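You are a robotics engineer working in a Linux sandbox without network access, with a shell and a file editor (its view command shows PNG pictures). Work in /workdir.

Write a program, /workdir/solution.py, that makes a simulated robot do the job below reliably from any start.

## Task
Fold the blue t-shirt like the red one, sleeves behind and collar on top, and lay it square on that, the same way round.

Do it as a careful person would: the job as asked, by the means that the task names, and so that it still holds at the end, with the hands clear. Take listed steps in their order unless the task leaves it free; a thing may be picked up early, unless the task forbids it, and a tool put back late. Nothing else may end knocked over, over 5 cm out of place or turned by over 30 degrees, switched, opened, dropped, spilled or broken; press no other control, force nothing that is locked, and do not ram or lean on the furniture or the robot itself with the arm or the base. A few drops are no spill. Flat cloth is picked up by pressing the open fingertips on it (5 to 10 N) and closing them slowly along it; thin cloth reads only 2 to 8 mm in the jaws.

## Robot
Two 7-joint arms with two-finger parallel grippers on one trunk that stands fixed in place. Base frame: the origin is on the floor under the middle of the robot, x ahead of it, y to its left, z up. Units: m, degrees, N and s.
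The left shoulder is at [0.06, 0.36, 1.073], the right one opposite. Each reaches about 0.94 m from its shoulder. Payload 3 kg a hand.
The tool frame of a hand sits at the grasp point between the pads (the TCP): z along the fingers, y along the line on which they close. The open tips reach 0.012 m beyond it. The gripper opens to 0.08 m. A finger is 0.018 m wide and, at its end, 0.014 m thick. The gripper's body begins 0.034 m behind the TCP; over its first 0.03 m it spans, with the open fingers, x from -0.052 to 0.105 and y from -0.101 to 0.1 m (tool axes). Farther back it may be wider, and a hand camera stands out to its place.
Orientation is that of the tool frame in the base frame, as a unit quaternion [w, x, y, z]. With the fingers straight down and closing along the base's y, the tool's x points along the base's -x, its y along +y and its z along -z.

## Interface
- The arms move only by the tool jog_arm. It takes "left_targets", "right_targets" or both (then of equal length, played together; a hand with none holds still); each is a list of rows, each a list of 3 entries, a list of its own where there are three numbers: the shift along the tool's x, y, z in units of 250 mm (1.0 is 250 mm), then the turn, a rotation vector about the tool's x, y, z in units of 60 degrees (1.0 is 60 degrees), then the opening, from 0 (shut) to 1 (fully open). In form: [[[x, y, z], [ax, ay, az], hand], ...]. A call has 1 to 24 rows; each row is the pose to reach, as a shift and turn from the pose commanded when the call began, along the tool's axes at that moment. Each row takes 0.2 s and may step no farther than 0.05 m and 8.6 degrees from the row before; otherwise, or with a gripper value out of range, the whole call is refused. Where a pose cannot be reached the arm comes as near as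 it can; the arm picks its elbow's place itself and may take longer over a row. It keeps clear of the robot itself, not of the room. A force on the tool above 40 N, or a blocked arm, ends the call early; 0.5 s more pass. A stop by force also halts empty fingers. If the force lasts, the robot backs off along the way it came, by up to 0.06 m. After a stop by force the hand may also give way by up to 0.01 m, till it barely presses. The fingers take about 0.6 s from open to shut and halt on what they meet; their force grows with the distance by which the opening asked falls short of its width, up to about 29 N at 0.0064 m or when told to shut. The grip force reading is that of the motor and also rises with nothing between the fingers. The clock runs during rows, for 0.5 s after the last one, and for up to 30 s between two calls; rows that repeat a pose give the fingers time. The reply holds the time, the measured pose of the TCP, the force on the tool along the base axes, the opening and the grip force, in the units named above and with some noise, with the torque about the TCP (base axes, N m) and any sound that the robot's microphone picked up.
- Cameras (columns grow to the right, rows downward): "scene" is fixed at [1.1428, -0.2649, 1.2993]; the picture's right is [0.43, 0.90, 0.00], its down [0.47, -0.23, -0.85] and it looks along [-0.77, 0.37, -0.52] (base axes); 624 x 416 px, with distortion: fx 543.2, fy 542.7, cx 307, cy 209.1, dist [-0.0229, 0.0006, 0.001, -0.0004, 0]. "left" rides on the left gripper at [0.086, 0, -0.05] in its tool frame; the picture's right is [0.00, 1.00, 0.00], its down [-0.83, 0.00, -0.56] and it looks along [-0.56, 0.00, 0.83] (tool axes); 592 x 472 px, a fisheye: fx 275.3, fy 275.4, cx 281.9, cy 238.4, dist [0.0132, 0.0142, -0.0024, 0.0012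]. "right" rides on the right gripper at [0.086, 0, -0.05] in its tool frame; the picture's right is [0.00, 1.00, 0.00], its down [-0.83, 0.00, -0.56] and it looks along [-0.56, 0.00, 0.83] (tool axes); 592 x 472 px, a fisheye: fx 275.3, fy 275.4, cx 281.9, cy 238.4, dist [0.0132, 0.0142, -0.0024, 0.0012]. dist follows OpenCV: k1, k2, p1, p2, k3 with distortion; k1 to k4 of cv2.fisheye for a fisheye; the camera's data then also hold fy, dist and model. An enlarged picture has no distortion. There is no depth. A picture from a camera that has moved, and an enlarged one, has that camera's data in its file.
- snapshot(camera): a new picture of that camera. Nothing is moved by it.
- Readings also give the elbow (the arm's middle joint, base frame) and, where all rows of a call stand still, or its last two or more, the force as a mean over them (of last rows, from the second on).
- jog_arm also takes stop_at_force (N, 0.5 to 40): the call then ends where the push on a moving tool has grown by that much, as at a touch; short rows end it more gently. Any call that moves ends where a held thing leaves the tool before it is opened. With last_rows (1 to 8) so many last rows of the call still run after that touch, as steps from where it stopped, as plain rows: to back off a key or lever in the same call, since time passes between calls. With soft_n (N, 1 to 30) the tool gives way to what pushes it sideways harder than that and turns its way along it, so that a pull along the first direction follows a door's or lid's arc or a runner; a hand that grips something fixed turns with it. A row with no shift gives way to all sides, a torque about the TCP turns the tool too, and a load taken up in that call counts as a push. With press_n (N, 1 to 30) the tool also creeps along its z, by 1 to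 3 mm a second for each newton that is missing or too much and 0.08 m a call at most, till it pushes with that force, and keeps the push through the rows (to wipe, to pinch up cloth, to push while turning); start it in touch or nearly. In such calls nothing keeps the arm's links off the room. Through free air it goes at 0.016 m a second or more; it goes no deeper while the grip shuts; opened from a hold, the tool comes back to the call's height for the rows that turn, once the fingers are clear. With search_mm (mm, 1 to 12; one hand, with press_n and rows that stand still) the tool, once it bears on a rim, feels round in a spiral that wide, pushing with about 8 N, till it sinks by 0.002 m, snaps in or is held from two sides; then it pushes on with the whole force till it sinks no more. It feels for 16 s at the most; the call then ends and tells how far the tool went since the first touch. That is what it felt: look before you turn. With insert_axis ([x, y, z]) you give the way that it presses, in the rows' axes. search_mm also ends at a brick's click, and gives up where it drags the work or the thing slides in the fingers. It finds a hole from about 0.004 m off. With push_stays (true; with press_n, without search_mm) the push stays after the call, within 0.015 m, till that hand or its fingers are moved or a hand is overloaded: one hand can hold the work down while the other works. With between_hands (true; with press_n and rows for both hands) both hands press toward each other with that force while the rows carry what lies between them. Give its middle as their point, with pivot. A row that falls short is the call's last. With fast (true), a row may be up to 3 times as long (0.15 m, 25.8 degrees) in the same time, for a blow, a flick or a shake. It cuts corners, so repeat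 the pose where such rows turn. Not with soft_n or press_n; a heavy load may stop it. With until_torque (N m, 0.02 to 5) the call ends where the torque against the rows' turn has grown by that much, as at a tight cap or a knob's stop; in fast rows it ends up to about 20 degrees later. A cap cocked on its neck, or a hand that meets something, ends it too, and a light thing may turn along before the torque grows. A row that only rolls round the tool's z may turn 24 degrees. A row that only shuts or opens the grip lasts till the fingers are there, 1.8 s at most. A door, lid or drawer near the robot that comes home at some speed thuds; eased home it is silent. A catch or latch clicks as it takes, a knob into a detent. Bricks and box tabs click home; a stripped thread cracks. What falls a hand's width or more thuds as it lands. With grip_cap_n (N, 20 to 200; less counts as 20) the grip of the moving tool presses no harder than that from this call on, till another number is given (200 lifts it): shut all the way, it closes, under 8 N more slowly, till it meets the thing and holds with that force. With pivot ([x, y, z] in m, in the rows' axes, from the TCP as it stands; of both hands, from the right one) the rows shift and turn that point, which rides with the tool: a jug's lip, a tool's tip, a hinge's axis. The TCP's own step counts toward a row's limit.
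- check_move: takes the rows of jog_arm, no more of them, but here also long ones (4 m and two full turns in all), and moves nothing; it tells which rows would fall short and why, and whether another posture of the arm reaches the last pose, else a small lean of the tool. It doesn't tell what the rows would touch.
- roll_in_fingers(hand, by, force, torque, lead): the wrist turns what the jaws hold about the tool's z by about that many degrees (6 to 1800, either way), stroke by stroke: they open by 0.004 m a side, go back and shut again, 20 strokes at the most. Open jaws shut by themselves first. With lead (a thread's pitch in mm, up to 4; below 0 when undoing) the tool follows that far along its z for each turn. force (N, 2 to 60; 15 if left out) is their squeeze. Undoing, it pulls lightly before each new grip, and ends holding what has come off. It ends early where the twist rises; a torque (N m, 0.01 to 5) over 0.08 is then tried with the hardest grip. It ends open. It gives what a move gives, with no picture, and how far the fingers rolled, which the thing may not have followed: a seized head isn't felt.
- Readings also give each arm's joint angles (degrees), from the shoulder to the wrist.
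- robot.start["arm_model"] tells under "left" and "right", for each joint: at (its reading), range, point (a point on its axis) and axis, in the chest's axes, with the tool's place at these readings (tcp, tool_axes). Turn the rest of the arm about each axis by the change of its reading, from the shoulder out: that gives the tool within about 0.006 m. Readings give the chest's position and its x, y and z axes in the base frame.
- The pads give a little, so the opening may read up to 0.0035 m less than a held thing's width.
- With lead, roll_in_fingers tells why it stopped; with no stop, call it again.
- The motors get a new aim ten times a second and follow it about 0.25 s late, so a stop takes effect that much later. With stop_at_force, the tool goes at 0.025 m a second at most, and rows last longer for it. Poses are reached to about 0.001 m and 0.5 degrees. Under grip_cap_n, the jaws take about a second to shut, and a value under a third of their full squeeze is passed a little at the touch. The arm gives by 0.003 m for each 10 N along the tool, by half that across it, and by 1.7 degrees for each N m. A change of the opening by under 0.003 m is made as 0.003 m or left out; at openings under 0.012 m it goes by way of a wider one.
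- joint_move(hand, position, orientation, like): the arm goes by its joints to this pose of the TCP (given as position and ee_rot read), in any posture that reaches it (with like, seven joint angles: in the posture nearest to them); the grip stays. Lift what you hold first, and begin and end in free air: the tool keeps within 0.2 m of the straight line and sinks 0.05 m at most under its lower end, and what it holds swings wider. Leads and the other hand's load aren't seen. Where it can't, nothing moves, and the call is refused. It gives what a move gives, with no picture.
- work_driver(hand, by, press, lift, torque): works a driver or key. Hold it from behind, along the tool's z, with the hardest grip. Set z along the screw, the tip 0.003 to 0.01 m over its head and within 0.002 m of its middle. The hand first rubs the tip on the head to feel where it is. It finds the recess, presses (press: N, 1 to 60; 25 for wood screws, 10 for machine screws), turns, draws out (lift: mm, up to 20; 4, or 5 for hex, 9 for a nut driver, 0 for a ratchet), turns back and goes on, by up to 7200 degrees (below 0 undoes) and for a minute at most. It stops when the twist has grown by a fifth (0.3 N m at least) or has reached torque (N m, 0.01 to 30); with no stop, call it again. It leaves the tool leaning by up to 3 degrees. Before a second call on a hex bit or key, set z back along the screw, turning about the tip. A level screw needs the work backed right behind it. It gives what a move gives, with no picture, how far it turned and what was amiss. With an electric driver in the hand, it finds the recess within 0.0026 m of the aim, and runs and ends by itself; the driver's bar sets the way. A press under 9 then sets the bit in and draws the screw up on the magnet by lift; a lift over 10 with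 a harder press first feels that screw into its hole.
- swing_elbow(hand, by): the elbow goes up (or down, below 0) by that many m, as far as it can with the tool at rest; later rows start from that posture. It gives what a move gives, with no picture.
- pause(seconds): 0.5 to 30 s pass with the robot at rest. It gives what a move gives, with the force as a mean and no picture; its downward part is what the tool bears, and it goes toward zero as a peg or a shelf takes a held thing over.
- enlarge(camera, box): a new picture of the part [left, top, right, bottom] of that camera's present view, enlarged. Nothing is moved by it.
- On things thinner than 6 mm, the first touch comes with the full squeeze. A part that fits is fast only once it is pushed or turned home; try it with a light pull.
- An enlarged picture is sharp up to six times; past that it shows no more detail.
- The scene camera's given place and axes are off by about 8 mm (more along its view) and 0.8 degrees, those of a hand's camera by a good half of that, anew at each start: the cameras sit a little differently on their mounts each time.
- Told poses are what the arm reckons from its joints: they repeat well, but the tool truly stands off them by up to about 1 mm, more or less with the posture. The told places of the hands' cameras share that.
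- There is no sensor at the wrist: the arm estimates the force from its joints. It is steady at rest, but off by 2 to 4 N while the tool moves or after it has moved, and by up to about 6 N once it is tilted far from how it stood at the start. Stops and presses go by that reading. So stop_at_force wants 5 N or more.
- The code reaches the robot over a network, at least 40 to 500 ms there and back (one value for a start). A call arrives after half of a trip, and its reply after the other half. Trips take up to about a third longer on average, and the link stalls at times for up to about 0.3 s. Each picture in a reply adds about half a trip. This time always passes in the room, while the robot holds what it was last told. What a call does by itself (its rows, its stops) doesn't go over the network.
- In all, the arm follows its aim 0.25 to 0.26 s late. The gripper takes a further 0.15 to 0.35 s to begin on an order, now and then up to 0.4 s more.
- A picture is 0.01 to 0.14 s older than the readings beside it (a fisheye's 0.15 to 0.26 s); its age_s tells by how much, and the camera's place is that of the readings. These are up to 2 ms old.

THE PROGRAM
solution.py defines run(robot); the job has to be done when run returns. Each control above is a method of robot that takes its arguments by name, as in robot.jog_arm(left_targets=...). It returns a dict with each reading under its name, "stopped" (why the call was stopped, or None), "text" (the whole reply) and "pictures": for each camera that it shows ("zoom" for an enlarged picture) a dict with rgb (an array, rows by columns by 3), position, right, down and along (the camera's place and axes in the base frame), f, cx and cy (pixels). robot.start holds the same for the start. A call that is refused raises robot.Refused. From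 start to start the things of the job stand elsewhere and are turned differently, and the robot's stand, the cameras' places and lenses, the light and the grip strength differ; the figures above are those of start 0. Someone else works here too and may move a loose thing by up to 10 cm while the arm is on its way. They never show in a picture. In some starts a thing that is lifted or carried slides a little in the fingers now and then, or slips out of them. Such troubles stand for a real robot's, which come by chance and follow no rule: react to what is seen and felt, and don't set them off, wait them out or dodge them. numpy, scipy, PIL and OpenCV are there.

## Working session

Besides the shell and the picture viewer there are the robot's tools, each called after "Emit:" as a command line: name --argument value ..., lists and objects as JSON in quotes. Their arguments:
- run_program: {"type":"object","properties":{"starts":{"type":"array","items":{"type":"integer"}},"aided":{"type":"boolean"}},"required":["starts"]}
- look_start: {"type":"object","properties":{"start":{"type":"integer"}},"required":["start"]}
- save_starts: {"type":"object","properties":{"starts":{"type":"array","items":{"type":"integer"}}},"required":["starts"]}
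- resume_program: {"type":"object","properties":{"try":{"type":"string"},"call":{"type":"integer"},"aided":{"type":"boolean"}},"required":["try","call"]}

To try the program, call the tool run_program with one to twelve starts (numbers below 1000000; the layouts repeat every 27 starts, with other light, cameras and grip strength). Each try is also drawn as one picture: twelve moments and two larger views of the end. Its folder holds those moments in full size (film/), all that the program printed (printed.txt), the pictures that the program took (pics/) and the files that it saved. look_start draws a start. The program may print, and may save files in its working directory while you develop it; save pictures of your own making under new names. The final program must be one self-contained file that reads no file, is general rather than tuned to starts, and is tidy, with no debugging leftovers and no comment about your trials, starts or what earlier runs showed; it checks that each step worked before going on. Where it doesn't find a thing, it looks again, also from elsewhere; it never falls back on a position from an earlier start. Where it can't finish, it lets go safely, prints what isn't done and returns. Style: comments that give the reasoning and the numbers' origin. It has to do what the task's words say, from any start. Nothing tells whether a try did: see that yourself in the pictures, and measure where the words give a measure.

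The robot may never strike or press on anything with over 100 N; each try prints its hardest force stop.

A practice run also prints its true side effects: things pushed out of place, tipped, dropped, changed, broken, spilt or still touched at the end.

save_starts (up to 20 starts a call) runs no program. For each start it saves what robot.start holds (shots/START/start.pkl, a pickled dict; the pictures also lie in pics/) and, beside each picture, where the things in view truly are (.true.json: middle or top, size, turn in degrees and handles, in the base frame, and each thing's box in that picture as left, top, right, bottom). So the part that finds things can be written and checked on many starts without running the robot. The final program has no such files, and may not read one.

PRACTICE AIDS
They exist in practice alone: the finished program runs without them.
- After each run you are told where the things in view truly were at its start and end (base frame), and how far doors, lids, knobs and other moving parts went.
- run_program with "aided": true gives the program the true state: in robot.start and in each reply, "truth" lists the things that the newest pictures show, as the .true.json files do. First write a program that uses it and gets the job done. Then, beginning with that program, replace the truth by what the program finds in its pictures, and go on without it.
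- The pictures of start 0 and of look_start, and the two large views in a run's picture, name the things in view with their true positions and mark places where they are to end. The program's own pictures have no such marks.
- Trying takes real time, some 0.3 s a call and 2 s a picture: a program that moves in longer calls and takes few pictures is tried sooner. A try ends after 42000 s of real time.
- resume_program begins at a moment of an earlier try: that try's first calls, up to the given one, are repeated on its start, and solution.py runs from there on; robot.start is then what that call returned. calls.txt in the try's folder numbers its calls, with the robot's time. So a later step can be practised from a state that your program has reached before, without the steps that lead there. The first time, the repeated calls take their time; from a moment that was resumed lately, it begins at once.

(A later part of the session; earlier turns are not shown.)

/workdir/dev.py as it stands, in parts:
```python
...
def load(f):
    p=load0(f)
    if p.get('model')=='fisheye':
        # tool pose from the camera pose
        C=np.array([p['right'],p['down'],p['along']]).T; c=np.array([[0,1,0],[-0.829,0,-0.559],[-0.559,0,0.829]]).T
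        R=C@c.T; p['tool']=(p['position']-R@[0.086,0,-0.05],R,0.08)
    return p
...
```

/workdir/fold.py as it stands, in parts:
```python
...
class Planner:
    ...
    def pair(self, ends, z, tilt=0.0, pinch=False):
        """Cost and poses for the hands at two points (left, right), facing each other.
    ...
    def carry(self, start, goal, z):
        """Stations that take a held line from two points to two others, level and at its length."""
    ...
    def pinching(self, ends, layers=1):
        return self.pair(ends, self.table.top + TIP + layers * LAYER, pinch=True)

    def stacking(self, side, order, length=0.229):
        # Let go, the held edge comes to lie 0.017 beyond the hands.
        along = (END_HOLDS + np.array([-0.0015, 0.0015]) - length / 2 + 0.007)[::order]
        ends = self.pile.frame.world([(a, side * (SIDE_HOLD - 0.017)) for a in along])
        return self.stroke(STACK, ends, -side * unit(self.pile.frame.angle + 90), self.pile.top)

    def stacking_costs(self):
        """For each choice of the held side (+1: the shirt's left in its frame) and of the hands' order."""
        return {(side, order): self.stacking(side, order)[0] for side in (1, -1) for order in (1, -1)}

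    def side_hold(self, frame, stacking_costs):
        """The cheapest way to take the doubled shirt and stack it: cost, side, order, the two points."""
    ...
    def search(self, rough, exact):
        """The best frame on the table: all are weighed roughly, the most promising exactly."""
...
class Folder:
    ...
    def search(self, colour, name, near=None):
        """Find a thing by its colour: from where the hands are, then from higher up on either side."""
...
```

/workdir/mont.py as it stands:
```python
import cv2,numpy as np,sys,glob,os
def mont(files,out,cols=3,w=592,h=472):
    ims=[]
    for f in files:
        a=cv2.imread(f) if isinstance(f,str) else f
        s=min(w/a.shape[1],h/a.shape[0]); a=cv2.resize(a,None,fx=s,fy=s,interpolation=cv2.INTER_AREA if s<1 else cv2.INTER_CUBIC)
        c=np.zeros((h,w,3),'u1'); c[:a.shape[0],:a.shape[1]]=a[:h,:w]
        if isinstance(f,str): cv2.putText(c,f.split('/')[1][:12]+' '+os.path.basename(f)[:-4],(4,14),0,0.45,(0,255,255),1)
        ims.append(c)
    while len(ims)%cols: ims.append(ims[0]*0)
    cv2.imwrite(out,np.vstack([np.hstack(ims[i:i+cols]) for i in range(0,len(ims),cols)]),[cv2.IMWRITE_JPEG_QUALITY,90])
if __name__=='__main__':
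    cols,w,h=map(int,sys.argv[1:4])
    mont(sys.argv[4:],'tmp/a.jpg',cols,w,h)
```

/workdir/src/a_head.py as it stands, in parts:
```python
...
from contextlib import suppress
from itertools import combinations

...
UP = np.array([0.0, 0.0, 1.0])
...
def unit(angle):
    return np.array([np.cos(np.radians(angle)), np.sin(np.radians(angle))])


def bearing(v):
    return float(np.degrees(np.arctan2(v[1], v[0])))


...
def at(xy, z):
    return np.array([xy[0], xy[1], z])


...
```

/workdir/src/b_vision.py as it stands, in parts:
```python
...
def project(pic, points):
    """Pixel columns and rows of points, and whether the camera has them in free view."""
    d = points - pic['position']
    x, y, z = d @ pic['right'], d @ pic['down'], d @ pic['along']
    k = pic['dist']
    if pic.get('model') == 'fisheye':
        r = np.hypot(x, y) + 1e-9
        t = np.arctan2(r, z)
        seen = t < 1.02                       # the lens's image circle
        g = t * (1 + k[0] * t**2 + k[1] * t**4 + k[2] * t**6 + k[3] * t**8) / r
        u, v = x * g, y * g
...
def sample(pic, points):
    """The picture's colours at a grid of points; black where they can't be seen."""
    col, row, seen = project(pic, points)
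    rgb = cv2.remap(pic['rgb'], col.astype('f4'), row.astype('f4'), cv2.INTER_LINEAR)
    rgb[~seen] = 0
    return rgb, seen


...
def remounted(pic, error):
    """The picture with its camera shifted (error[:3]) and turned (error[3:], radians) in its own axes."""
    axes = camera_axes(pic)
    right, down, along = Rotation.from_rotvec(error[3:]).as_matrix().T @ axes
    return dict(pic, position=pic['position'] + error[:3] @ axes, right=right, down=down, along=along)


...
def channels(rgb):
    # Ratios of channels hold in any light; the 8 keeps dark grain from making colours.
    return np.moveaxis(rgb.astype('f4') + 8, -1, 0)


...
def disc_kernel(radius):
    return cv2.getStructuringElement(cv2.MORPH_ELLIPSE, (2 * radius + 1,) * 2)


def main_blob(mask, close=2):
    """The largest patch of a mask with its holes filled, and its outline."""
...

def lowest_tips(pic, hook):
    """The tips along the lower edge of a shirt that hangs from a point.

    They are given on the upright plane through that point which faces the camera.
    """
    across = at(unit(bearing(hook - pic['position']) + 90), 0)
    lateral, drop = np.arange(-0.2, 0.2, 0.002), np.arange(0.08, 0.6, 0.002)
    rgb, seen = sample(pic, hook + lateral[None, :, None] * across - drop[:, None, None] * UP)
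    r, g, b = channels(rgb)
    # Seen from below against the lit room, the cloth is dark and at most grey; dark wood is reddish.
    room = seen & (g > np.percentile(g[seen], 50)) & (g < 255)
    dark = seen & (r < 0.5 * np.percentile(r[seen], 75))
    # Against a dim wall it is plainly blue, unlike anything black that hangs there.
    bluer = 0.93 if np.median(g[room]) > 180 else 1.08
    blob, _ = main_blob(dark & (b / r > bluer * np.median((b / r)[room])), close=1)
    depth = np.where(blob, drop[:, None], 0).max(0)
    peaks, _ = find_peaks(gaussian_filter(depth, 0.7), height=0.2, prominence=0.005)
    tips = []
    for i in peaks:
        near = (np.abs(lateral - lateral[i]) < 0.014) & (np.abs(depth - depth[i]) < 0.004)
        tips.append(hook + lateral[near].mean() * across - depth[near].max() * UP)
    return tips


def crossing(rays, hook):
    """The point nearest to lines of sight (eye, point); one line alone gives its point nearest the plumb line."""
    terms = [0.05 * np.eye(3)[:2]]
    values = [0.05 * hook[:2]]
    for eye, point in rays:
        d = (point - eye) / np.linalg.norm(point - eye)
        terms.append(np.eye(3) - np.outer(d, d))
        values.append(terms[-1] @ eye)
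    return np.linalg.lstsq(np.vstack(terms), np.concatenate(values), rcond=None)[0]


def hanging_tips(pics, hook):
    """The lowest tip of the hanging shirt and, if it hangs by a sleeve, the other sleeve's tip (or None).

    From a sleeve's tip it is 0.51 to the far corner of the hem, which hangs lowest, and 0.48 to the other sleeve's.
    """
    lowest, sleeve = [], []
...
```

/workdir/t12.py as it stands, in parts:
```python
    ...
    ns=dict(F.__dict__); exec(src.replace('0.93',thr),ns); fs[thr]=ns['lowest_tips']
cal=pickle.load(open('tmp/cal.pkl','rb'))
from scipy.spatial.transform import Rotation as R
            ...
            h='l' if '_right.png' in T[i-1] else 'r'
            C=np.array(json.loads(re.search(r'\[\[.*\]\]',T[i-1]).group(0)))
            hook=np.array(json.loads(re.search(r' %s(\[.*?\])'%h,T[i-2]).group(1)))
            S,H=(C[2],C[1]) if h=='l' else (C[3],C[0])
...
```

View /workdir/tmp/a.jpg

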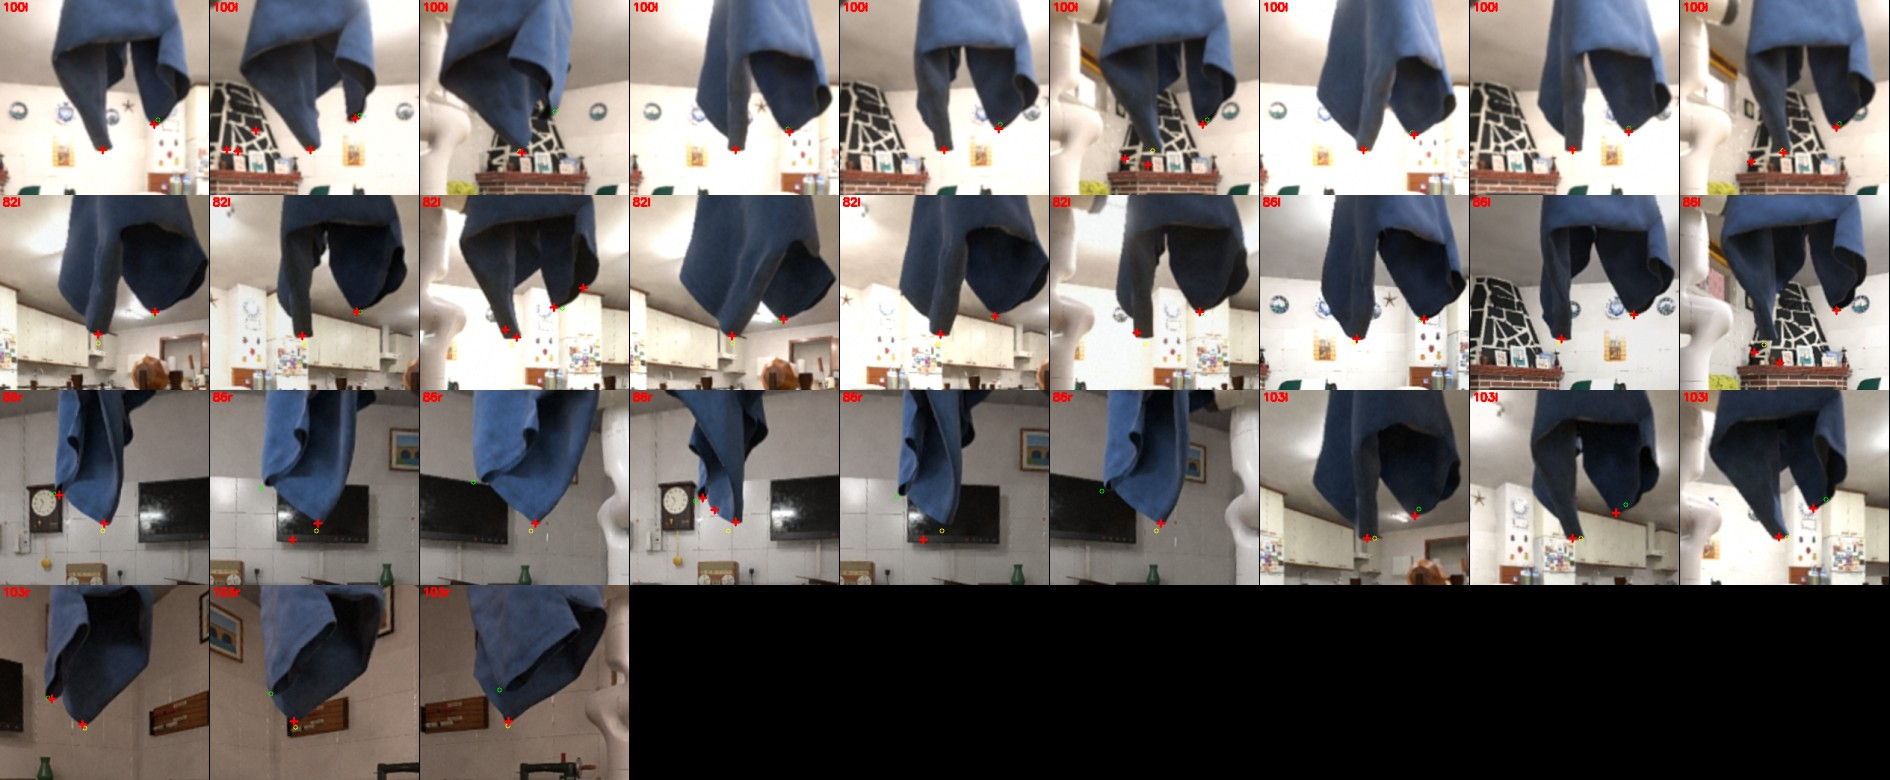

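```bash
cd /workdir && sed -n '92,125p' runs/019_start103/log.txt | grep -v "press>" | cut -c1-260; echo; sed -n '86,95p;136,150p' runs/019_start86/log.txt | cut -c1-260; python3 - <<'EOF'
import os; os.chdir('/workdir')
from dev import *
for k in (103,86):
    st=pickle.load(open(f'runs/019_start{k}/state.pkl','rb')); P=st['planner']; print(k,P.table,P.pile,st['places'])
    sc=P.stacking_costs(); print(sc); c,side,order,e=P.side_hold(st['places'][1],sc); print(c,side,order,e)
    print(P.pinching(e,2)); print(P.pair(e,0.85))
    S=P.stacking(side,order)[1]; g=np.array([S[0][h].p[:2] for h in F.HANDS])
    for s in P.carry(e,g,1.15)+[S[0]]: print([(q.p.round(3),round(q.yaw),int(q.lean),int(q.roll)) for q in s.values()])
EOF
```

```text
   90 pics/113_left.png stack>look_at_pile>look>picture [[0.658, 0.098, 0.732], [0.885, -0.133, 0.732], [0.856, -0.2, 0.731], [0.598, 0.063, 0.731]] [0.795, 0.003, 0.732] 0.53 0.768
91 [1540] t=173.0 stack>look>travel>move n8F l[0.363, 0.572, 1.089] F-0.3 w0.0801 e[-0.08, 0.4, 1.36] r[0.738, -0.132, 1.073] F1.0 w0.0801 e[0.29, -0.18, 1.22] 
92 [1541] t=174.5 stack>look>pause n0 l[0.364, 0.572, 1.089] F-0.4 w0.0801 e[-0.08, 0.4, 1.36] r[0.738, -0.134, 1.074] F1.4 w0.0801 e[0.29, -0.18, 1.22] 
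   93 pics/117_right.png stack>look>picture [[0.658, 0.098, 0.732], [0.885, -0.133, 0.732], [0.856, -0.2, 0.731], [0.598, 0.063, 0.731]] [0.795, 0.003, 0.732] 0.53 0.768
doubled: 0.231 long, fold 0.059 below the print, collar at [ 0.162 -0.002]
94 [1545] t=178.4 stack>take>travel>move n10F l[0.704, 0.045, 0.832] F0.7 w0.0519 e[0.31, 0.21, 1.22] r[0.582, -0.071, 0.832] F1.3 w0.0519 e[0.12, -0.06, 1.2] 
   95 pics/119_left.png stack>take>picture [[0.658, 0.098, 0.732], [0.885, -0.133, 0.732], [0.856, -0.2, 0.731], [0.598, 0.063, 0.731]] [0.795, 0.003, 0.732] 0.53 0.768
   96 pics/120_right.png stack>take>picture [[0.658, 0.098, 0.732], [0.885, -0.133, 0.732], [0.856, -0.2, 0.731], [0.598, 0.063, 0.731]] [0.795, 0.003, 0.732] 0.53 0.768
97 [1556] t=181.1 stack>take>move n3 l[0.702, 0.042, 0.76] F0.5 w0.0519 e[0.33, 0.21, 1.18] r[0.582, -0.072, 0.759] F2.2 w0.0519 e[0.14, -0.05, 1.16] 
101 [1980] t=193.2 stack>take>stay n2 l[0.701, 0.04, 0.748] F9.6 w0.0077 e[0.33, 0.2, 1.17] r[0.585, -0.07, 0.748] F9.5 w0.0081 e[0.14, -0.05, 1.15] 
102 [2100] t=196.1 stack>carry_and_lay>move n22 l[0.7, 0.04, 0.823] F0.0 w0.0073 e[0.31, 0.2, 1.21] r[0.584, -0.07, 0.85] F-1.0 w0.0077 e[0.2, -0.19, 1.31]  !! left hand out of reach, approached as far as the arm can: row 5 (row 5: the arm would meet the other
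Mishap in the step "stack": the left hand fell short by 0.487 (None).
103 [2147] t=197.7 put_down>stay n1 l[0.7, 0.04, 0.823] F0.0 w0.0403 e[0.31, 0.2, 1.21] r[0.584, -0.07, 0.85] F-0.4 w0.0398 e[0.2, -0.19, 1.31] 
104 [2165] t=200.9 put_down>part_arms>move n8F l[0.7, 0.04, 0.823] F0.6 w0.0403 e[0.31, 0.2, 1.21] r[0.363, -0.571, 1.09] F0.1 w0.0799 e[-0.11, -0.48, 1.33] 
105 [2167] t=203.1 put_down>part_arms n0 l[0.7, 0.04, 0.823] F0.2 w0.0403 e[0.31, 0.2, 1.21] r[0.364, -0.571, 1.091] F0.0 w0.0799 e[-0.04, -0.33, 1.38] 
106 [2169] t=206.2 put_down>part_arms>move n10F l[0.364, 0.574, 1.088] F0.0 w0.0801 e[-0.09, 0.42, 1.36] r[0.364, -0.571, 1.091] F0.4 w0.0799 e[-0.04, -0.33, 1.38] 
107 [2172] t=207.7 put_down>part_arms n0 l[0.364, 0.574, 1.088] F-0.8 w0.0801 e[-0.06, 0.36, 1.38] r[0.363, -0.572, 1.09] F0.9 w0.0799 e[-0.04, -0.33, 1.38] 
108 [2174] t=210.3 spread>take_cuff>find_shirt>look>travel>move n7F l[0.363, 0.572, 1.091] F-0.2 w0.0801 e[-0.06, 0.36, 1.38] r[0.709, -0.144, 1.137] F0.3 w0.0799 e[0.28, -0.34, 1.32] 
109 [2175] t=211.7 spread>take_cuff>find_shirt>look>pause n0 l[0.363, 0.572, 1.09] F-0.1 w0.0801 e[-0.06, 0.36, 1.38] r[0.709, -0.145, 1.138] F0.6 w0.0799 e[0.28, -0.34, 1.32] 
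   110 pics/137_right.png spread>take_cuff>find_shirt>look>picture [[0.71, 0.049, 0.732], [0.839, -0.088, 0.732], [0.847, -0.189, 0.735], [0.594, 0.057, 0.731]] [0.749, 0.046, 0.732] 0.43 0.767
111 [2179] t=214.4 spread>take_cuff>take>travel>move n13F l[0.363, 0.572, 1.09] F0.8 w0.0801 e[-0.06, 0.36, 1.38] r[0.75, -0.172, 1.069] F1.9 w0.0477 e[0.36, -0.29, 1.17]  !! right hand out of reach, approached as far as the arm can: row 4 (row 4: the arm is s
112 [2180] t=215.5 spread>take_cuff>take>travel>part_arms>move n1 l[0.363, 0.572, 1.091] F0.7 w0.0801 e[-0.06, 0.36, 1.38] r[0.75, -0.172, 1.069] F2.2 w0.0477 e[0.36, -0.29, 1.17] 
113 [2180] t=217.0 spread>take_cuff>take>travel>part_arms n0 l[0.363, 0.572, 1.091] F0.6 w0.0801 e[-0.04, 0.32, 1.38] r[0.75, -0.172, 1.069] F2.3 w0.0477 e[0.36, -0.29, 1.17] 
114 [2183] t=220.8 spread>take_cuff>take>travel>part_arms>move n7F l[0.363, 0.572, 1.091] F1.6 w0.0801 e[-0.04, 0.33, 1.38] r[0.364, -0.573, 1.089] F1.4 w0.0799 e[-0.04, -0.32, 1.38] 
115 [2184] t=222.0 spread>take_cuff>take>travel>part_arms n0 l[0.364, 0.572, 1.09] F1.5 w0.0801 e[-0.04, 0.33, 1.38] r[0.364, -0.572, 1.089] F1.7 w0.0799 e[-0.03, -0.32, 1.38] 
116 [2186] t=225.5 spread>take_cuff>take>travel>move n9F l[0.363, 0.572, 1.091] F1.3 w0.0801 e[-0.04, 0.32, 1.38] r[0.831, -0.2, 0.829] F-0.3 w0.0477 e[0.37, -0.3, 1.17] 
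   117 pics/145_right.png spread>take_cuff>take>picture [[0.71, 0.049, 0.732], [0.839, -0.088, 0.732], [0.847, -0.189, 0.735], [0.594, 0.057, 0.731]] [0.749, 0.046, 0.732] 0.43 0.767
118 [2215] t=228.3 spread>take_cuff>take>move n3 l[0.363, 0.572, 1.091] F1.1 w0.0801 e[-0.04, 0.32, 1.38] r[0.83, -0.194, 0.756] F-0.8 w0.0477 e[0.38, -0.3, 1.12] 
121 [2382] t=234.7 spread>take_cuff>take>stay n2 l[0.363, 0.572, 1.091] F1.1 w0.0801 e[-0.04, 0.32, 1.38] r[0.833, -0.196, 0.746] F6.8 w0.0037 e[0.38, -0.3, 1.11] 

   84 pics/103_right.png stack>look_at_pile>look>picture [[0.463, -0.303, 0.733], [0.472, -0.613, 0.732], [0.42, -0.644, 0.731], [0.43, -0.289, 0.731]] [0.51, -0.467, 0.732] 0.54 0.754
85 [1731] t=147.1 stack>look>travel>move n5F l[0.363, 0.573, 1.092] F-1.7 w0.0801 e[-0.07, 0.38, 1.37] r[0.461, -0.429, 1.077] F-0.6 w0.0799 e[0.06, -0.35, 1.4] 
86 [1731] t=148.2 stack>look>pause n0 l[0.363, 0.573, 1.092] F-1.6 w0.0801 e[-0.07, 0.38, 1.37] r[0.461, -0.429, 1.077] F-0.6 w0.0799 e[0.06, -0.35, 1.4] 
   87 pics/107_right.png stack>look>picture [[0.463, -0.303, 0.733], [0.472, -0.613, 0.732], [0.42, -0.644, 0.731], [0.43, -0.289, 0.731]] [0.51, -0.467, 0.732] 0.54 0.754
doubled: 0.234 long, fold 0.058 below the print, collar at [ 0.162 -0.001]
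88 [1736] t=152.4 stack>take>travel>move n14F l[0.264, -0.303, 0.911] F-1.4 w0.052 e[0.21, 0.14, 1.27] r[0.514, -0.375, 0.893] F-0.1 w0.0519 e[0.18, -0.36, 1.38]  !! left hand out of reach, approached as far as the arm can: row 13 (row 13: the arm would meet t
89 [1738] t=155.4 stack>take>travel>part_arms>move n12F l[0.365, 0.572, 1.091] F-0.9 w0.0801 e[-0.07, 0.38, 1.37] r[0.515, -0.375, 0.893] F-0.5 w0.0519 e[0.18, -0.36, 1.38] 
90 [1739] t=156.4 stack>take>travel>part_arms n0 l[0.365, 0.572, 1.09] F0.3 w0.0801 e[-0.05, 0.35, 1.38] r[0.515, -0.375, 0.893] F-0.3 w0.0519 e[0.18, -0.36, 1.38] 
91 [1742] t=159.9 stack>take>travel>part_arms>move n11F l[0.365, 0.572, 1.09] F0.7 w0.0801 e[-0.05, 0.35, 1.38] r[0.364, -0.572, 1.09] F-0.5 w0.0799 e[-0.02, -0.3, 1.38] 
92 [1743] t=160.8 stack>take>travel>part_arms n0 l[0.365, 0.572, 1.09] F0.7 w0.0801 e[-0.05, 0.35, 1.38] r[0.364, -0.572, 1.09] F-0.5 w0.0799 e[-0.02, -0.3, 1.38] 
   131 pics/158_left.png spread>take_hanging_tip>look_at_tips>picture [[0.494, -0.082, 0.924], [0.452, -0.029, 1.073], [0.505, -0.09, 1.403], [0.554, -0.125, 0.98]] [0.502, -0.171, 1.233] 0.1 1.422
lowest [ 0.014  0.02  -0.497] sleeve [ 0.006 -0.001 -0.49 ]
132 [2773] t=233.4 spread>take_hanging_tip>turn_holder>move n13 l[0.614, 0.184, 0.936] F0.8 w0.0796 e[0.33, 0.44, 1.24] r[0.488, -0.098, 1.417] F-0.5 w0.0032 e[0.16, -0.32, 1.38] 
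133 [2814] t=235.7 spread>take_hanging_tip>move n5 l[0.514, 0.023, 0.946] F0.6 w0.0796 e[0.28, 0.39, 1.31] r[0.489, -0.099, 1.416] F-1.3 w0.0032 e[0.16, -0.32, 1.38] 
134 [2847] t=237.3 spread>take_hanging_tip>move n5 l[0.49, -0.105, 0.946] F2.0 w0.0796 e[0.3, 0.34, 1.29] r[0.489, -0.099, 1.416] F-0.6 w0.0032 e[0.16, -0.32, 1.38] 
135 [2887] t=239.0 spread>take_hanging_tip>stay n1 l[0.49, -0.105, 0.947] F-0.7 w0.0024 e[0.3, 0.34, 1.29] r[0.489, -0.099, 1.416] F-0.8 w0.0032 e[0.16, -0.32, 1.38] 
136 [2981] t=243.6 spread>swing_level>move n20 l[0.329, -0.174, 1.129] F-0.7 w0.0024 e[0.15, 0.27, 1.37] r[0.33, -0.632, 1.132] F0.8 w0.0032 e[-0.02, -0.3, 1.38] 
137 [3058] t=246.9 spread>move n12 l[0.606, -0.172, 0.779] F-1.1 w0.0024 e[0.31, 0.18, 1.18] r[0.606, -0.63, 0.775] F-0.6 w0.0032 e[0.27, -0.51, 1.27] !! stopped in row 12 (left hand): the force on the tool passed its limit at 40 N (the readings are from after
138 [3086] t=248.1 spread>release>stay n1 l[0.607, -0.172, 0.779] F-1.6 w0.0403 e[0.31, 0.18, 1.18] r[0.607, -0.63, 0.775] F-0.6 w0.0403 e[0.27, -0.51, 1.27] 
139 [3109] t=250.0 spread>release>move n3 l[0.586, -0.152, 0.895] F-2.4 w0.0403 e[0.28, 0.21, 1.26] r[0.587, -0.65, 0.891] F-0.1 w0.0403 e[0.21, -0.46, 1.34] 
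140 [3111] t=253.3 halve>look_at_pile>look>travel>move n10F l[0.362, 0.57, 1.091] F-1.5 w0.0801 e[-0.05, 0.35, 1.38] r[0.456, -0.056, 1.017] F-0.2 w0.0801 e[0.14, -0.3, 1.38] 
141 [3113] t=254.4 halve>look_at_pile>look>pause n0 l[0.362, 0.57, 1.092] F-1.4 w0.0801 e[-0.05, 0.35, 1.38] r[0.456, -0.056, 1.017] F-0.2 w0.0801 e[0.14, -0.3, 1.38] 
   142 pics/171_right.png halve>look_at_pile>look>picture [[0.615, -0.151, 0.732], [0.418, -0.344, 0.732], [0.61, -0.614, 0.747], [0.532, -0.213, 0.74]] [0.514, -0.475, 0.732] 0.34 0.768
143 [3116] t=257.1 halve>look>travel>move n5F l[0.362, 0.573, 1.091] F-3.4 w0.0801 e[-0.05, 0.35, 1.38] r[0.575, -0.403, 1.076] F0.1 w0.0801 e[0.17, -0.37, 1.38] 
144 [3116] t=258.1 halve>look>pause n0 l[0.362, 0.573, 1.091] F-3.5 w0.0801 e[-0.05, 0.35, 1.38] r[0.575, -0.404, 1.077] F0.2 w0.0801 e[0.17, -0.37, 1.38] 
103 Slab(frame=Frame(origin=array([0.72111806, 0.13505204]), angle=np.float64(-45.0)), half=array([0.4165, 0.279 ]), top=np.float64(0.7302)) Slab(frame=Frame(origin=array([0.52253755, 0.22243682]), angle=np.float64(64.41895680957714)), half=array([0.11285526, 0.09109674]), top=np.float64(0.7681)) (Frame(origin=array([ 0.78086858, -0.04349242]), angle=np.float64(37.5)), Frame(origin=array([ 0.63237615, -0.14955844]), angle=np.float64(45.0)))
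{(1, 1): np.float64(6.118137253479208), (1, -1): np.float64(0.13955729098531067), (-1, 1): np.float64(6.322875002806992), (-1, -1): np.float64(0.10781407944764343)}
0.13955729098531067 1 -1 [[ 0.69530866  0.04631014]
 [ 0.57863604 -0.07036248]]
(np.float64(0.0), {'left': Pose(p=array([0.69530866, 0.04631014, 0.7522    ]), yaw=225.0, lean=np.int64(10), roll=np.int64(0), grip=0.0), 'right': Pose(p=array([ 0.57863604, -0.07036248,  0.7522    ]), yaw=45.0, lean=np.int64(10), roll=np.int64(0), grip=0.0)})
(np.float64(0.0), {'left': Pose(p=array([0.69530866, 0.04631014, 0.85      ]), yaw=225.0, lean=np.int64(10), roll=np.int64(0), grip=0.0), 'right': Pose(p=array([ 0.57863604, -0.07036248,  0.85      ]), yaw=45.0, lean=np.int64(10), roll=np.int64(0), grip=0.0)})
[(array([0.696, 0.047, 1.15 ]), 225, 10, 0), (array([ 0.578, -0.071,  1.15 ]), 45, 10, 0)]
[(array([0.609, 0.179, 1.15 ]), 235, 10, 0), (array([0.512, 0.042, 1.15 ]), 55, 10, 0)]
[(array([0.521, 0.309, 1.138]), 244, 10, 0), (array([0.448, 0.157, 1.138]), 64, 10, 0)]
86 Slab(frame=Frame(origin=array([ 0.555, -0.315]), angle=np.float64(0.0)), half=array([0.2765, 0.4165]), top=np.float64(0.7303)) Slab(frame=Frame(origin=array([ 0.44352336, -0.11974056]), angle=np.float64(-7.595850656303355)), half=array([0.11328521, 0.09105133]), top=np.float64(0.7686)) (Frame(origin=array([ 0.6085, -0.4015]), angle=np.float64(0.0)), Frame(origin=array([ 0.2935, -0.4615]), angle=np.float64(0.0)))
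{(1, 1): np.float64(0.21824769166462815), (1, -1): np.float64(0.8734741523235412), (-1, 1): np.float64(1.7486419508506268), (-1, -1): np.float64(0.8976493477305915)}
2.774366276053287 1 1 [[ 0.3115 -0.3675]
 [ 0.4765 -0.3675]]
(np.float64(2.556118584388659), {'left': Pose(p=array([ 0.3115, -0.3675,  0.7523]), yaw=360.0, lean=np.int64(14), roll=np.int64(0), grip=0.0), 'right': Pose(p=array([ 0.4765, -0.3675,  0.7523]), yaw=180.0, lean=np.int64(14), roll=np.int64(0), grip=0.0)})
(np.float64(1.497088300986189), {'left': Pose(p=array([ 0.3115, -0.3675,  0.85  ]), yaw=360.0, lean=np.int64(14), roll=np.int64(-20), grip=0.0), 'right': Pose(p=array([ 0.4765, -0.3675,  0.85  ]), yaw=180.0, lean=np.int64(14), roll=np.int64(-15), grip=0.0)})
[(array([ 0.31 , -0.367,  1.15 ]), 360, 10, -30), (array([ 0.478, -0.367,  1.15 ]), 180, 14, -15)]
[(array([ 0.334, -0.218,  1.15 ]), 356, 14, -15), (array([ 0.502, -0.229,  1.15 ]), 176, 14, -15)]
[(array([ 0.358, -0.069,  1.139]), 352, 14, -10), (array([ 0.525, -0.091,  1.139]), 172, 10, 0)]
```

```bash
cd /workdir && python3 tv.py 019 spread half; ls runs/019_start103; python3 - <<'EOF'
import pickle
s=pickle.load(open('/workdir/shots/0/start.pkl','rb'))
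import pprint; pprint.pprint(s['arm_model'],width=200,compact=True)
EOF
```

```text
calls.txt
film
film.png
fold_used.py
log.txt
pics
printed.txt
snaps.pkl
solution.py
state.pkl
{'left': {'at': [7.9, 3.59, 5.35, 112.73, -0.35, 63.74, 13.42],
          'axis': [[0.0, 0.0, -1.0], [0.1374, 0.9905, 0.0], [-0.0621, 0.0086, -0.998], [0.2291, 0.9734, -0.0058], [-0.872, 0.2079, 0.4431], [0.2317, 0.9728, -0.0004], [0.0008, 0.0002, 1.0]],
          'point': [[0.06, 0.36, 0.0], [0.06, 0.36, 0.0], [0.0796, 0.3573, 0.3154], [0.1598, 0.3384, 0.3102], [0.5303, 0.2506, 0.214], [0.5303, 0.2506, 0.214], [0.6158, 0.2302, 0.107]],
          'range': [[-164.0, 164.0], [-99.0, 99.0], [-164.0, 164.0], [6.0, 174.0], [-164.0, 164.0], [-33.0, 179.0], [-209.0, 119.0]],
          'slides': [False, False, False, False, False, False, False],
          'tcp': [0.6157, 0.2302, 0.007],
          'tool_axes': [[-1.0, -0.0004, 0.0008], [-0.0004, 1.0, -0.0002], [-0.0008, -0.0002, -1.0]]},
 'right': {'at': [10.37, 5.17, 5.62, 115.9, -0.55, 58.84, 16.0],
           'axis': [[0.0, 0.0, 1.0], [-0.18, 0.9837, 0.0], [0.0886, 0.0162, 0.9959], [-0.275, 0.9614, 0.0088], [0.8225, 0.24, -0.5156], [-0.2797, 0.9601, 0.0006], [0.0018, 0.0012, -1.0]],
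           'point': [[0.06, -0.36, 0.0], [0.06, -0.36, 0.0], [0.088, -0.3549, 0.3147], [0.167, -0.3322, 0.3073], [0.5239, -0.229, 0.18], [0.5239, -0.229, 0.18], [0.6086, -0.2042, 0.0732]],
           'range': [[-164.0, 164.0], [-99.0, 99.0], [-164.0, 164.0], [6.0, 174.0], [-164.0, 164.0], [-33.0, 179.0], [-209.0, 119.0]],
           'slides': [False, False, False, False, False, False, False],
           'tcp': [0.6088, -0.2041, -0.0268],
           'tool_axes': [[-1.0, -0.0042, -0.0018], [-0.0042, 1.0, 0.0012], [0.0018, 0.0012, -1.0]]}}
```

View /workdir/tmp/a.jpg

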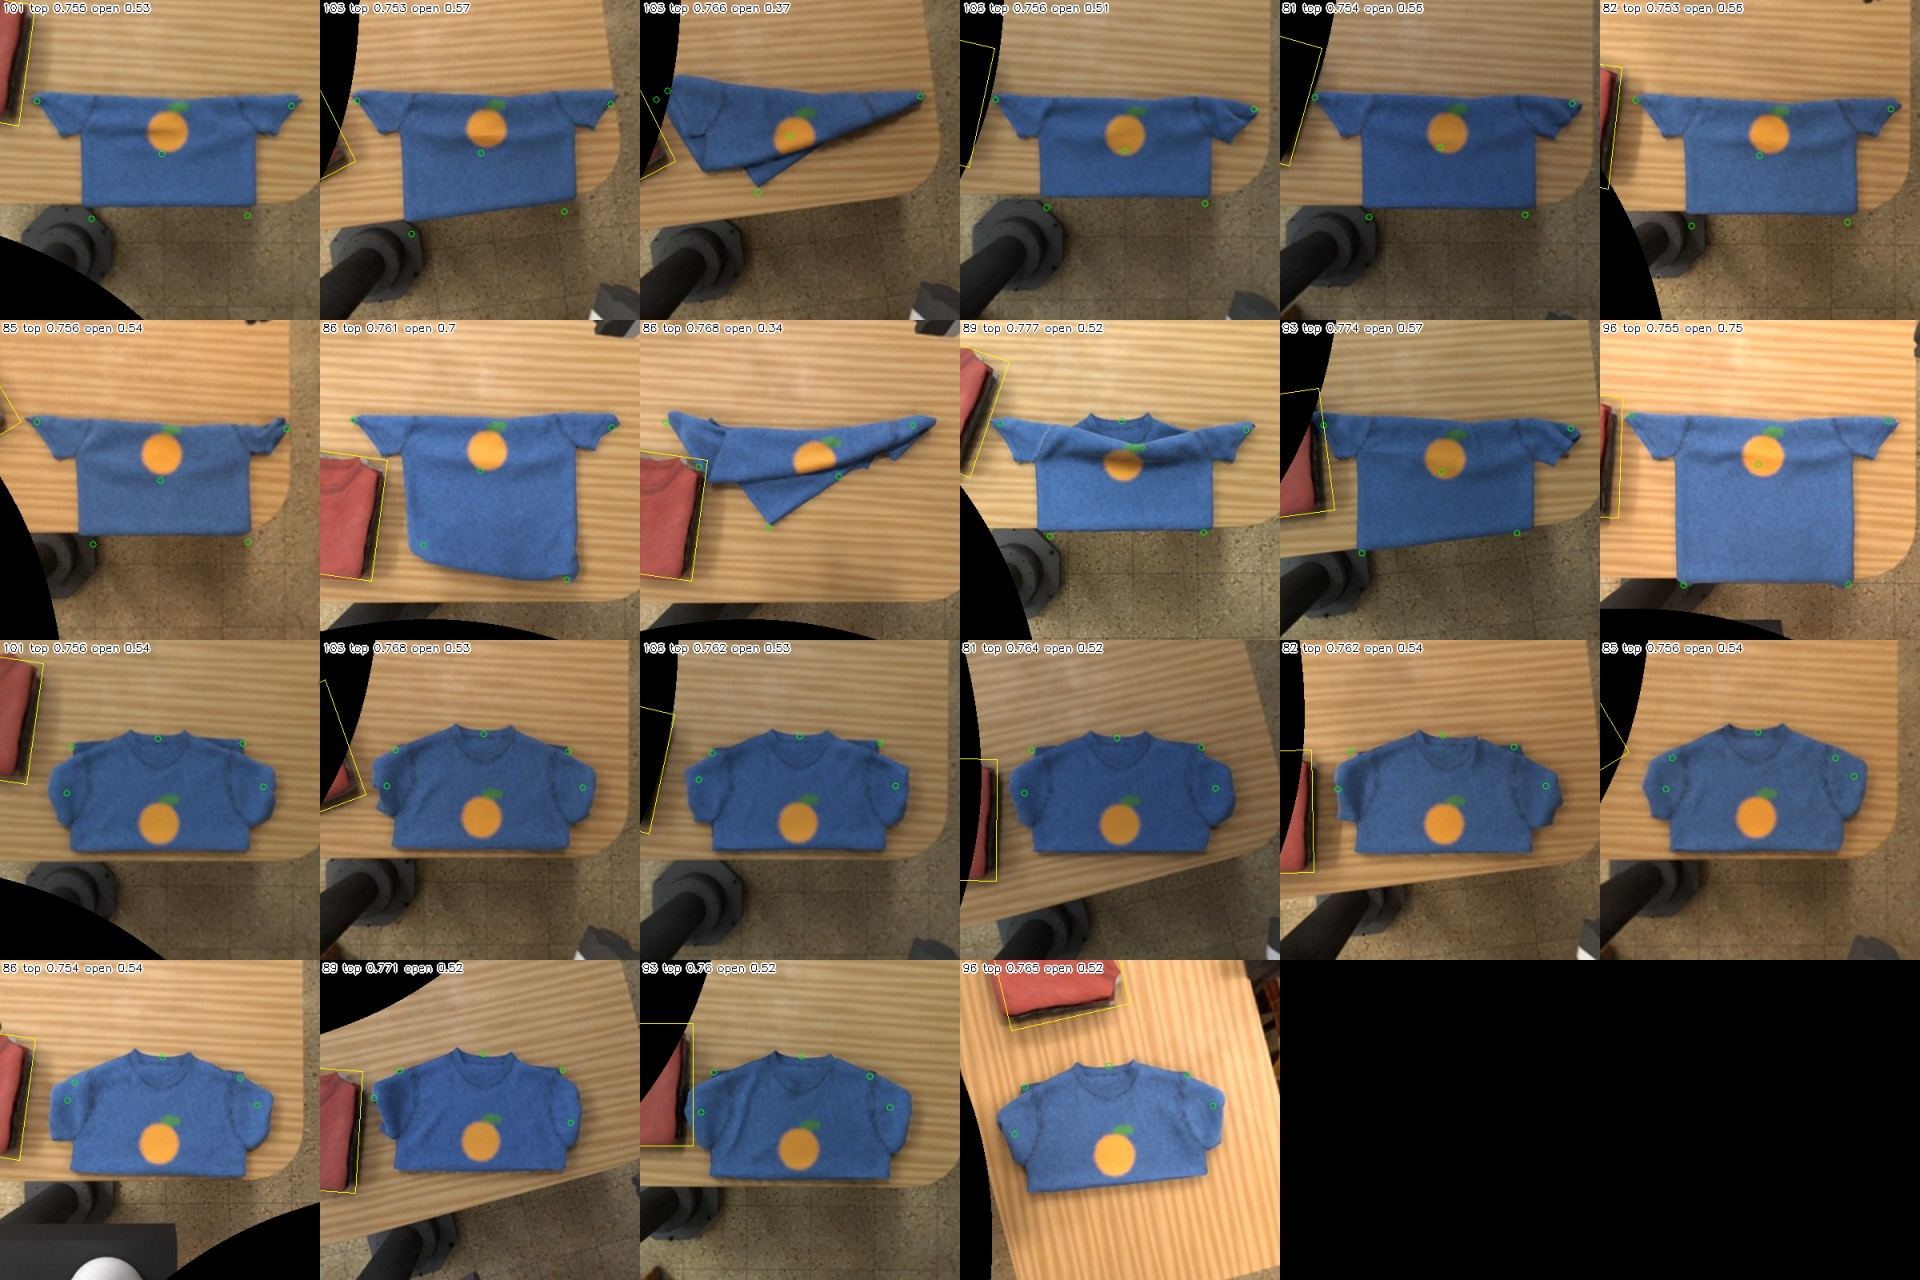

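```bash
cd /workdir && python3 - <<'EOF'
B='src/b_vision.py'
s=open(B).read()
i=s.index('def lowest_tips')
s=s[:i]+'''def lowest_tips(pic, hook):
    """Directions from the camera to the tips along the lower edge of a shirt that hangs from a point."""
    across = at(unit(bearing(hook - pic['position']) + 90), 0)
    lateral, drop = np.arange(-0.2, 0.2, 0.002), np.arange(0.08, 0.6, 0.002)
    rgb, seen = sample(pic, hook + lateral[None, :, None] * across - drop[:, None, None] * UP)
    r, g, b = channels(rgb)
    # Seen from below against the lit room the cloth is dark, and its rim as grey as the walls.
    # Black things in the room are so too: grey counts only within 0.012 of what is plainly blue.
    room = seen & (g > np.percentile(g[seen], 50)) & (g < 255)
    dark = seen & (r < 0.5 * np.percentile(r[seen], 75))
    blueness = cv2.blur(b, (3, 3)) / cv2.blur(r, (3, 3)) / np.median((b / r)[room])
    core, _ = main_blob(seen & (blueness > 1.25), close=1)
    blob, _ = main_blob(core | dark & (blueness > 0.93) & (cv2.dilate(core.astype('u1'), disc_kernel(6)) > 0), 1)
    depth = np.where(blob, drop[:, None], 0).max(0)
    tips = []
    for i in find_peaks(gaussian_filter(depth, 0.7), height=0.2, prominence=0.005, distance=10)[0]:
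        near = (np.abs(lateral - lateral[i]) < 0.014) & (np.abs(depth - depth[i]) < 0.004)
        ray = hook + lateral[near].mean() * across - depth[near].max() * UP - pic['position']
        tips.append(ray / np.linalg.norm(ray))
    return tips


def crossing(lines):
    """The point nearest to lines of sight (eye, direction), and the farthest that one of them passes from it."""
    across = np.array([np.eye(3) - np.outer(ray, ray) for _, ray in lines])
    eyes = np.array([eye for eye, _ in lines])
    point = np.linalg.lstsq(across.sum(0), np.einsum('nij,nj->i', across, eyes), rcond=None)[0]
    return point, np.linalg.norm(np.einsum('nij,nj->ni', across, point - eyes), axis=1).max()


def hanging_tips(pics, hook):
    """The tips of a hanging shirt on which several pictures agree, from the lowest up."""
    sights = [[None] + [(pic['position'], ray) for ray in lowest_tips(pic, hook)] for pic in pics]
    found = []
    for choice in product(*sights):
        lines = [line for line in choice if line]
        if len(lines) >= 2:
            point, miss = crossing(lines)
            if miss < 0.003 * len(lines) and np.linalg.norm((point - hook)[:2]) < 0.14 and hook[2] - point[2] < 0.54:
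                found.append((miss - len(lines), point, {id(line) for line in lines}))
    tips, used = [], set()
    for _, point, lines in sorted(found, key=lambda f: f[0]):
        if not lines & used and all(np.linalg.norm(point - tip) > 0.03 for tip in tips):
            tips.append(point)
            used |= lines
    return sorted(tips, key=lambda tip: tip[2])
'''
open(B,'w').write(s)
s=open('src/a_head.py').read(); open('src/a_head.py','w').write(s.replace('import combinations','import combinations, product'))
EOF
cat > t8.py <<'EOF'
from dev import *
import sys,re
np.set_printoptions(linewidth=200,suppress=True)
ims=[];cal=pickle.load(open('tmp/cal.pkl','rb'))
for d in sys.argv[1:]:
    T=open(d+'/log.txt').read().split('\n')
    m=[l for l in T if l.startswith('mounts')]
    if m: M=np.array(json.loads(m[0][7:])); M={h:np.r_[x[:3]/1000,np.radians(x[3:])] for h,x in zip(F.HANDS,M)}
    else: M=cal[d]
    for i,l in enumerate(T):
        if l.startswith(('lowest','tips')):
            C=np.array(json.loads(re.search(r'\[\[.*\]\]',T[i-1]).group(0))); h='l' if '_right.png' in T[i-1] else 'r'
            hook=np.array(json.loads(re.search(r' %s(\[.*?\])'%h,T[i-2]).group(1)))
            X=[];j=i-1
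            while 'look_at_tips' in T[j]:
                if 'pics/' in T[j]: X.insert(0,T[j])
                j-=1
            pics=[F.remounted(load(d+'/'+x.split()[1]),M['right' if h=='l' else 'left']) for x in X]
            tips=F.hanging_tips(pics,hook); held=np.linalg.norm(C-hook,axis=1).argmin(); N='H1 H2 S2 S1'.split()
            w=[x for x in T[i+1:i+6] if 'take_hanging_tip>stay' in x]
            o=[]
            for t in tips:
                n=np.linalg.norm(C-t,axis=1).argmin(); o.append(f'{N[n]} {np.linalg.norm(t-hook):.3f} {((t-C[n])*1000).round()}')
            print(d[5:8],d.split('start')[1],h,'held',N[held],f'{np.linalg.norm(C[held]-hook):.3f}',' | '.join(o),re.findall(r'w0[0-9.]*',w[0]) if w else '')
            for p in pics:
                across=F.at(F.unit(F.bearing(hook-p['position'])+90),0)
                lat,drop=np.arange(0.14,-0.14,-0.001),np.arange(0.30,0.56,0.001)
                a=F.sample(p,hook+lat[None,:,None]*across-drop[:,None,None]*F.UP)[0][...,::-1].copy()
                def px(r):
                    n=np.cross(across,F.UP); q=p['position']+r*((hook-p['position'])@n)/(r@n)-hook
                    return int((0.14-q@across)*1000),int((-q[2]-0.30)*1000)
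                for n,P in enumerate(C): cv2.circle(a,px(P-p['position']),3,(0,255,255) if n<2 else (0,255,0),1)
                for t in F.lowest_tips(p,hook): cv2.drawMarker(a,px(t),(0,0,255),0,10,2)
                cv2.putText(a,d.split('start')[1]+h,(3,14),0,0.5,(0,0,255),2); ims.append(a)
mont.mont(ims[:108],'tmp/a.jpg',12,160,150)
EOF
python3 t8.py runs/019_start{100,101,103,106,81,82,85,86,89,93,96} runs/018_*
```

```text
019 100 l held S1 0.013 H2 0.497 [ 1. 10.  6.] | S2 0.482 [-6. -9. -6.] ['w0.0043', 'w0.0']
019 100 l held S1 0.013 H2 0.498 [-1. 12.  5.] | S2 0.483 [ -1. -11.  -6.] ['w0.0043', 'w0.0']
019 100 l held S1 0.014 H2 0.498 [-4. 12.  5.] | S2 0.483 [  1. -10.  -6.] ['w0.0043', 'w0.0']
019 101 l held S1 0.014 H2 0.497 [ -2. -18.   2.] ['w0.0033', 'w0.0026']
019 103 l held S1 0.013 H2 0.501 [-2. -3.  1.] | S2 0.482 [ -3. -12. -12.] ['w0.0033', 'w0.0024']
019 103 r held S2 0.018 H1 0.491 [1. 3. 2.] ['w0.0053', 'w0.0037']
019 106 l held S1 0.011 H2 0.501 [-1.  2.  2.] | S2 0.480 [ -4. -13.  -6.] ['w0.0039', 'w0.0026']
019 81 l held S1 0.011 H2 0.500 [ -3. -15.   4.] | S2 0.480 [ -4. -14.  -9.] ['w0.0045', 'w0.0025']
019 82 l held S1 0.013 S2 0.479 [ -3. -13.  -9.] ['w0.0037', 'w0.0']
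019 82 l held S1 0.013 H2 0.500 [-2. -6.  2.] | S2 0.477 [ 4. -7. -6.] ['w0.0037', 'w0.0029']
019 85 l held S1 0.010 H2 0.499 [-3. -8.  4.] | S2 0.475 [ -1. -11.  -7.] ['w0.0038', 'w0.0038']
019 86 l held S1 0.013 H2 0.497 [-5. 29.  7.] | S2 0.479 [ -0. -12.  -7.] ['w0.0043', 'w0.0026']
019 86 r held S2 0.023 H1 0.496 [ 2.  8. -3.] ['w0.0', 'w0.0032']
019 86 r held S2 0.022 H1 0.488 [-2. -3.  4.] ['w0.0024', 'w0.0032']
019 89 l held S1 0.013 H2 0.498 [-2.  8.  3.] | S2 0.478 [-6. -2. -7.] ['w0.0036', 'w0.0027']
019 93 l held S1 0.010 H2 0.503 [-5. -1.  2.] | S2 0.481 [ -5. -10.  -8.] ['w0.003', 'w0.0023']
019 96 l held S1 0.015 H2 0.512 [  4. -28.  -5.] | S2 0.476 [ 6.  1. -3.] ['w0.0049', 'w0.0029']
018 55 l held S1 0.016 S2 0.401 [ 9. -8. -5.] ['w0.0047', 'w0.0043']
018 55 r held S2 0.026 H1 0.504 [1. 3. 3.] | S1 0.475 [-9. -2. -5.] ['w0.004', 'w0.0043']
018 56 l held S1 0.015 H2 0.498 [-2. 11.  2.] | S2 0.480 [ -0. -14. -11.] ['w0.0037', 'w0.0025']
018 57 l held S1 0.020 H2 0.506 [-7. 12.  6.] | S2 0.499 [  1. -12.  -9.] ['w0.0026', 'w0.0026']
018 58 l held S1 0.017 S2 0.440 [ -6. -17.  -5.] | H2 0.374 [  4. -11.  -3.] ['w0.0053', 'w0.0025']
018 58 r held S2 0.016 H1 0.486 [3. 4. 6.] 
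018 58 r held S2 0.018 H1 0.486 [ 4. -1.  7.] | S1 0.478 [ 5.  9. -2.] ['w0.0', 'w0.0025']
018 58 r held S2 0.016 H1 0.487 [2. 2. 6.] | S1 0.476 [-6.  1. -3.] ['w0.0025', 'w0.0025']
018 60 l held S1 0.011 H2 0.497 [1. 5. 3.] | S2 0.476 [ -4. -12.  -9.] ['w0.0033', 'w0.0026']
018 62 l held S1 0.010 H2 0.504 [-2.  9.  2.] | S2 0.498 [ -9. -15. -12.] ['w0.0044', 'w0.0031']
018 63 l held S1 0.015 H2 0.496 [-1.  5.  1.] | S2 0.483 [-2. -9. -8.] ['w0.0031', 'w0.0024']
018 64 l held S1 0.010 H2 0.500 [-1.  7.  4.] | S2 0.479 [  7. -15.  -8.] ['w0.0037', 'w0.0019']
018 66 l held S1 0.009 H2 0.511 [1. 3. 2.] | S2 0.485 [  3. -13.  -9.] ['w0.0032', 'w0.0026']
018 68 l held S1 0.012 H2 0.499 [3. 4. 4.] | S2 0.475 [ 1. -3. -5.] ['w0.0038', 'w0.0027']
018 79 l held S1 0.016 S2 0.399 [-34. -69. -36.] ['w0.0049', 'w0.0027']
018 79 r held S2 0.016 H1 0.514 [2. 2. 3.] | S1 0.494 [-4.  4. -2.] ['w0.0027', 'w0.0023']
```

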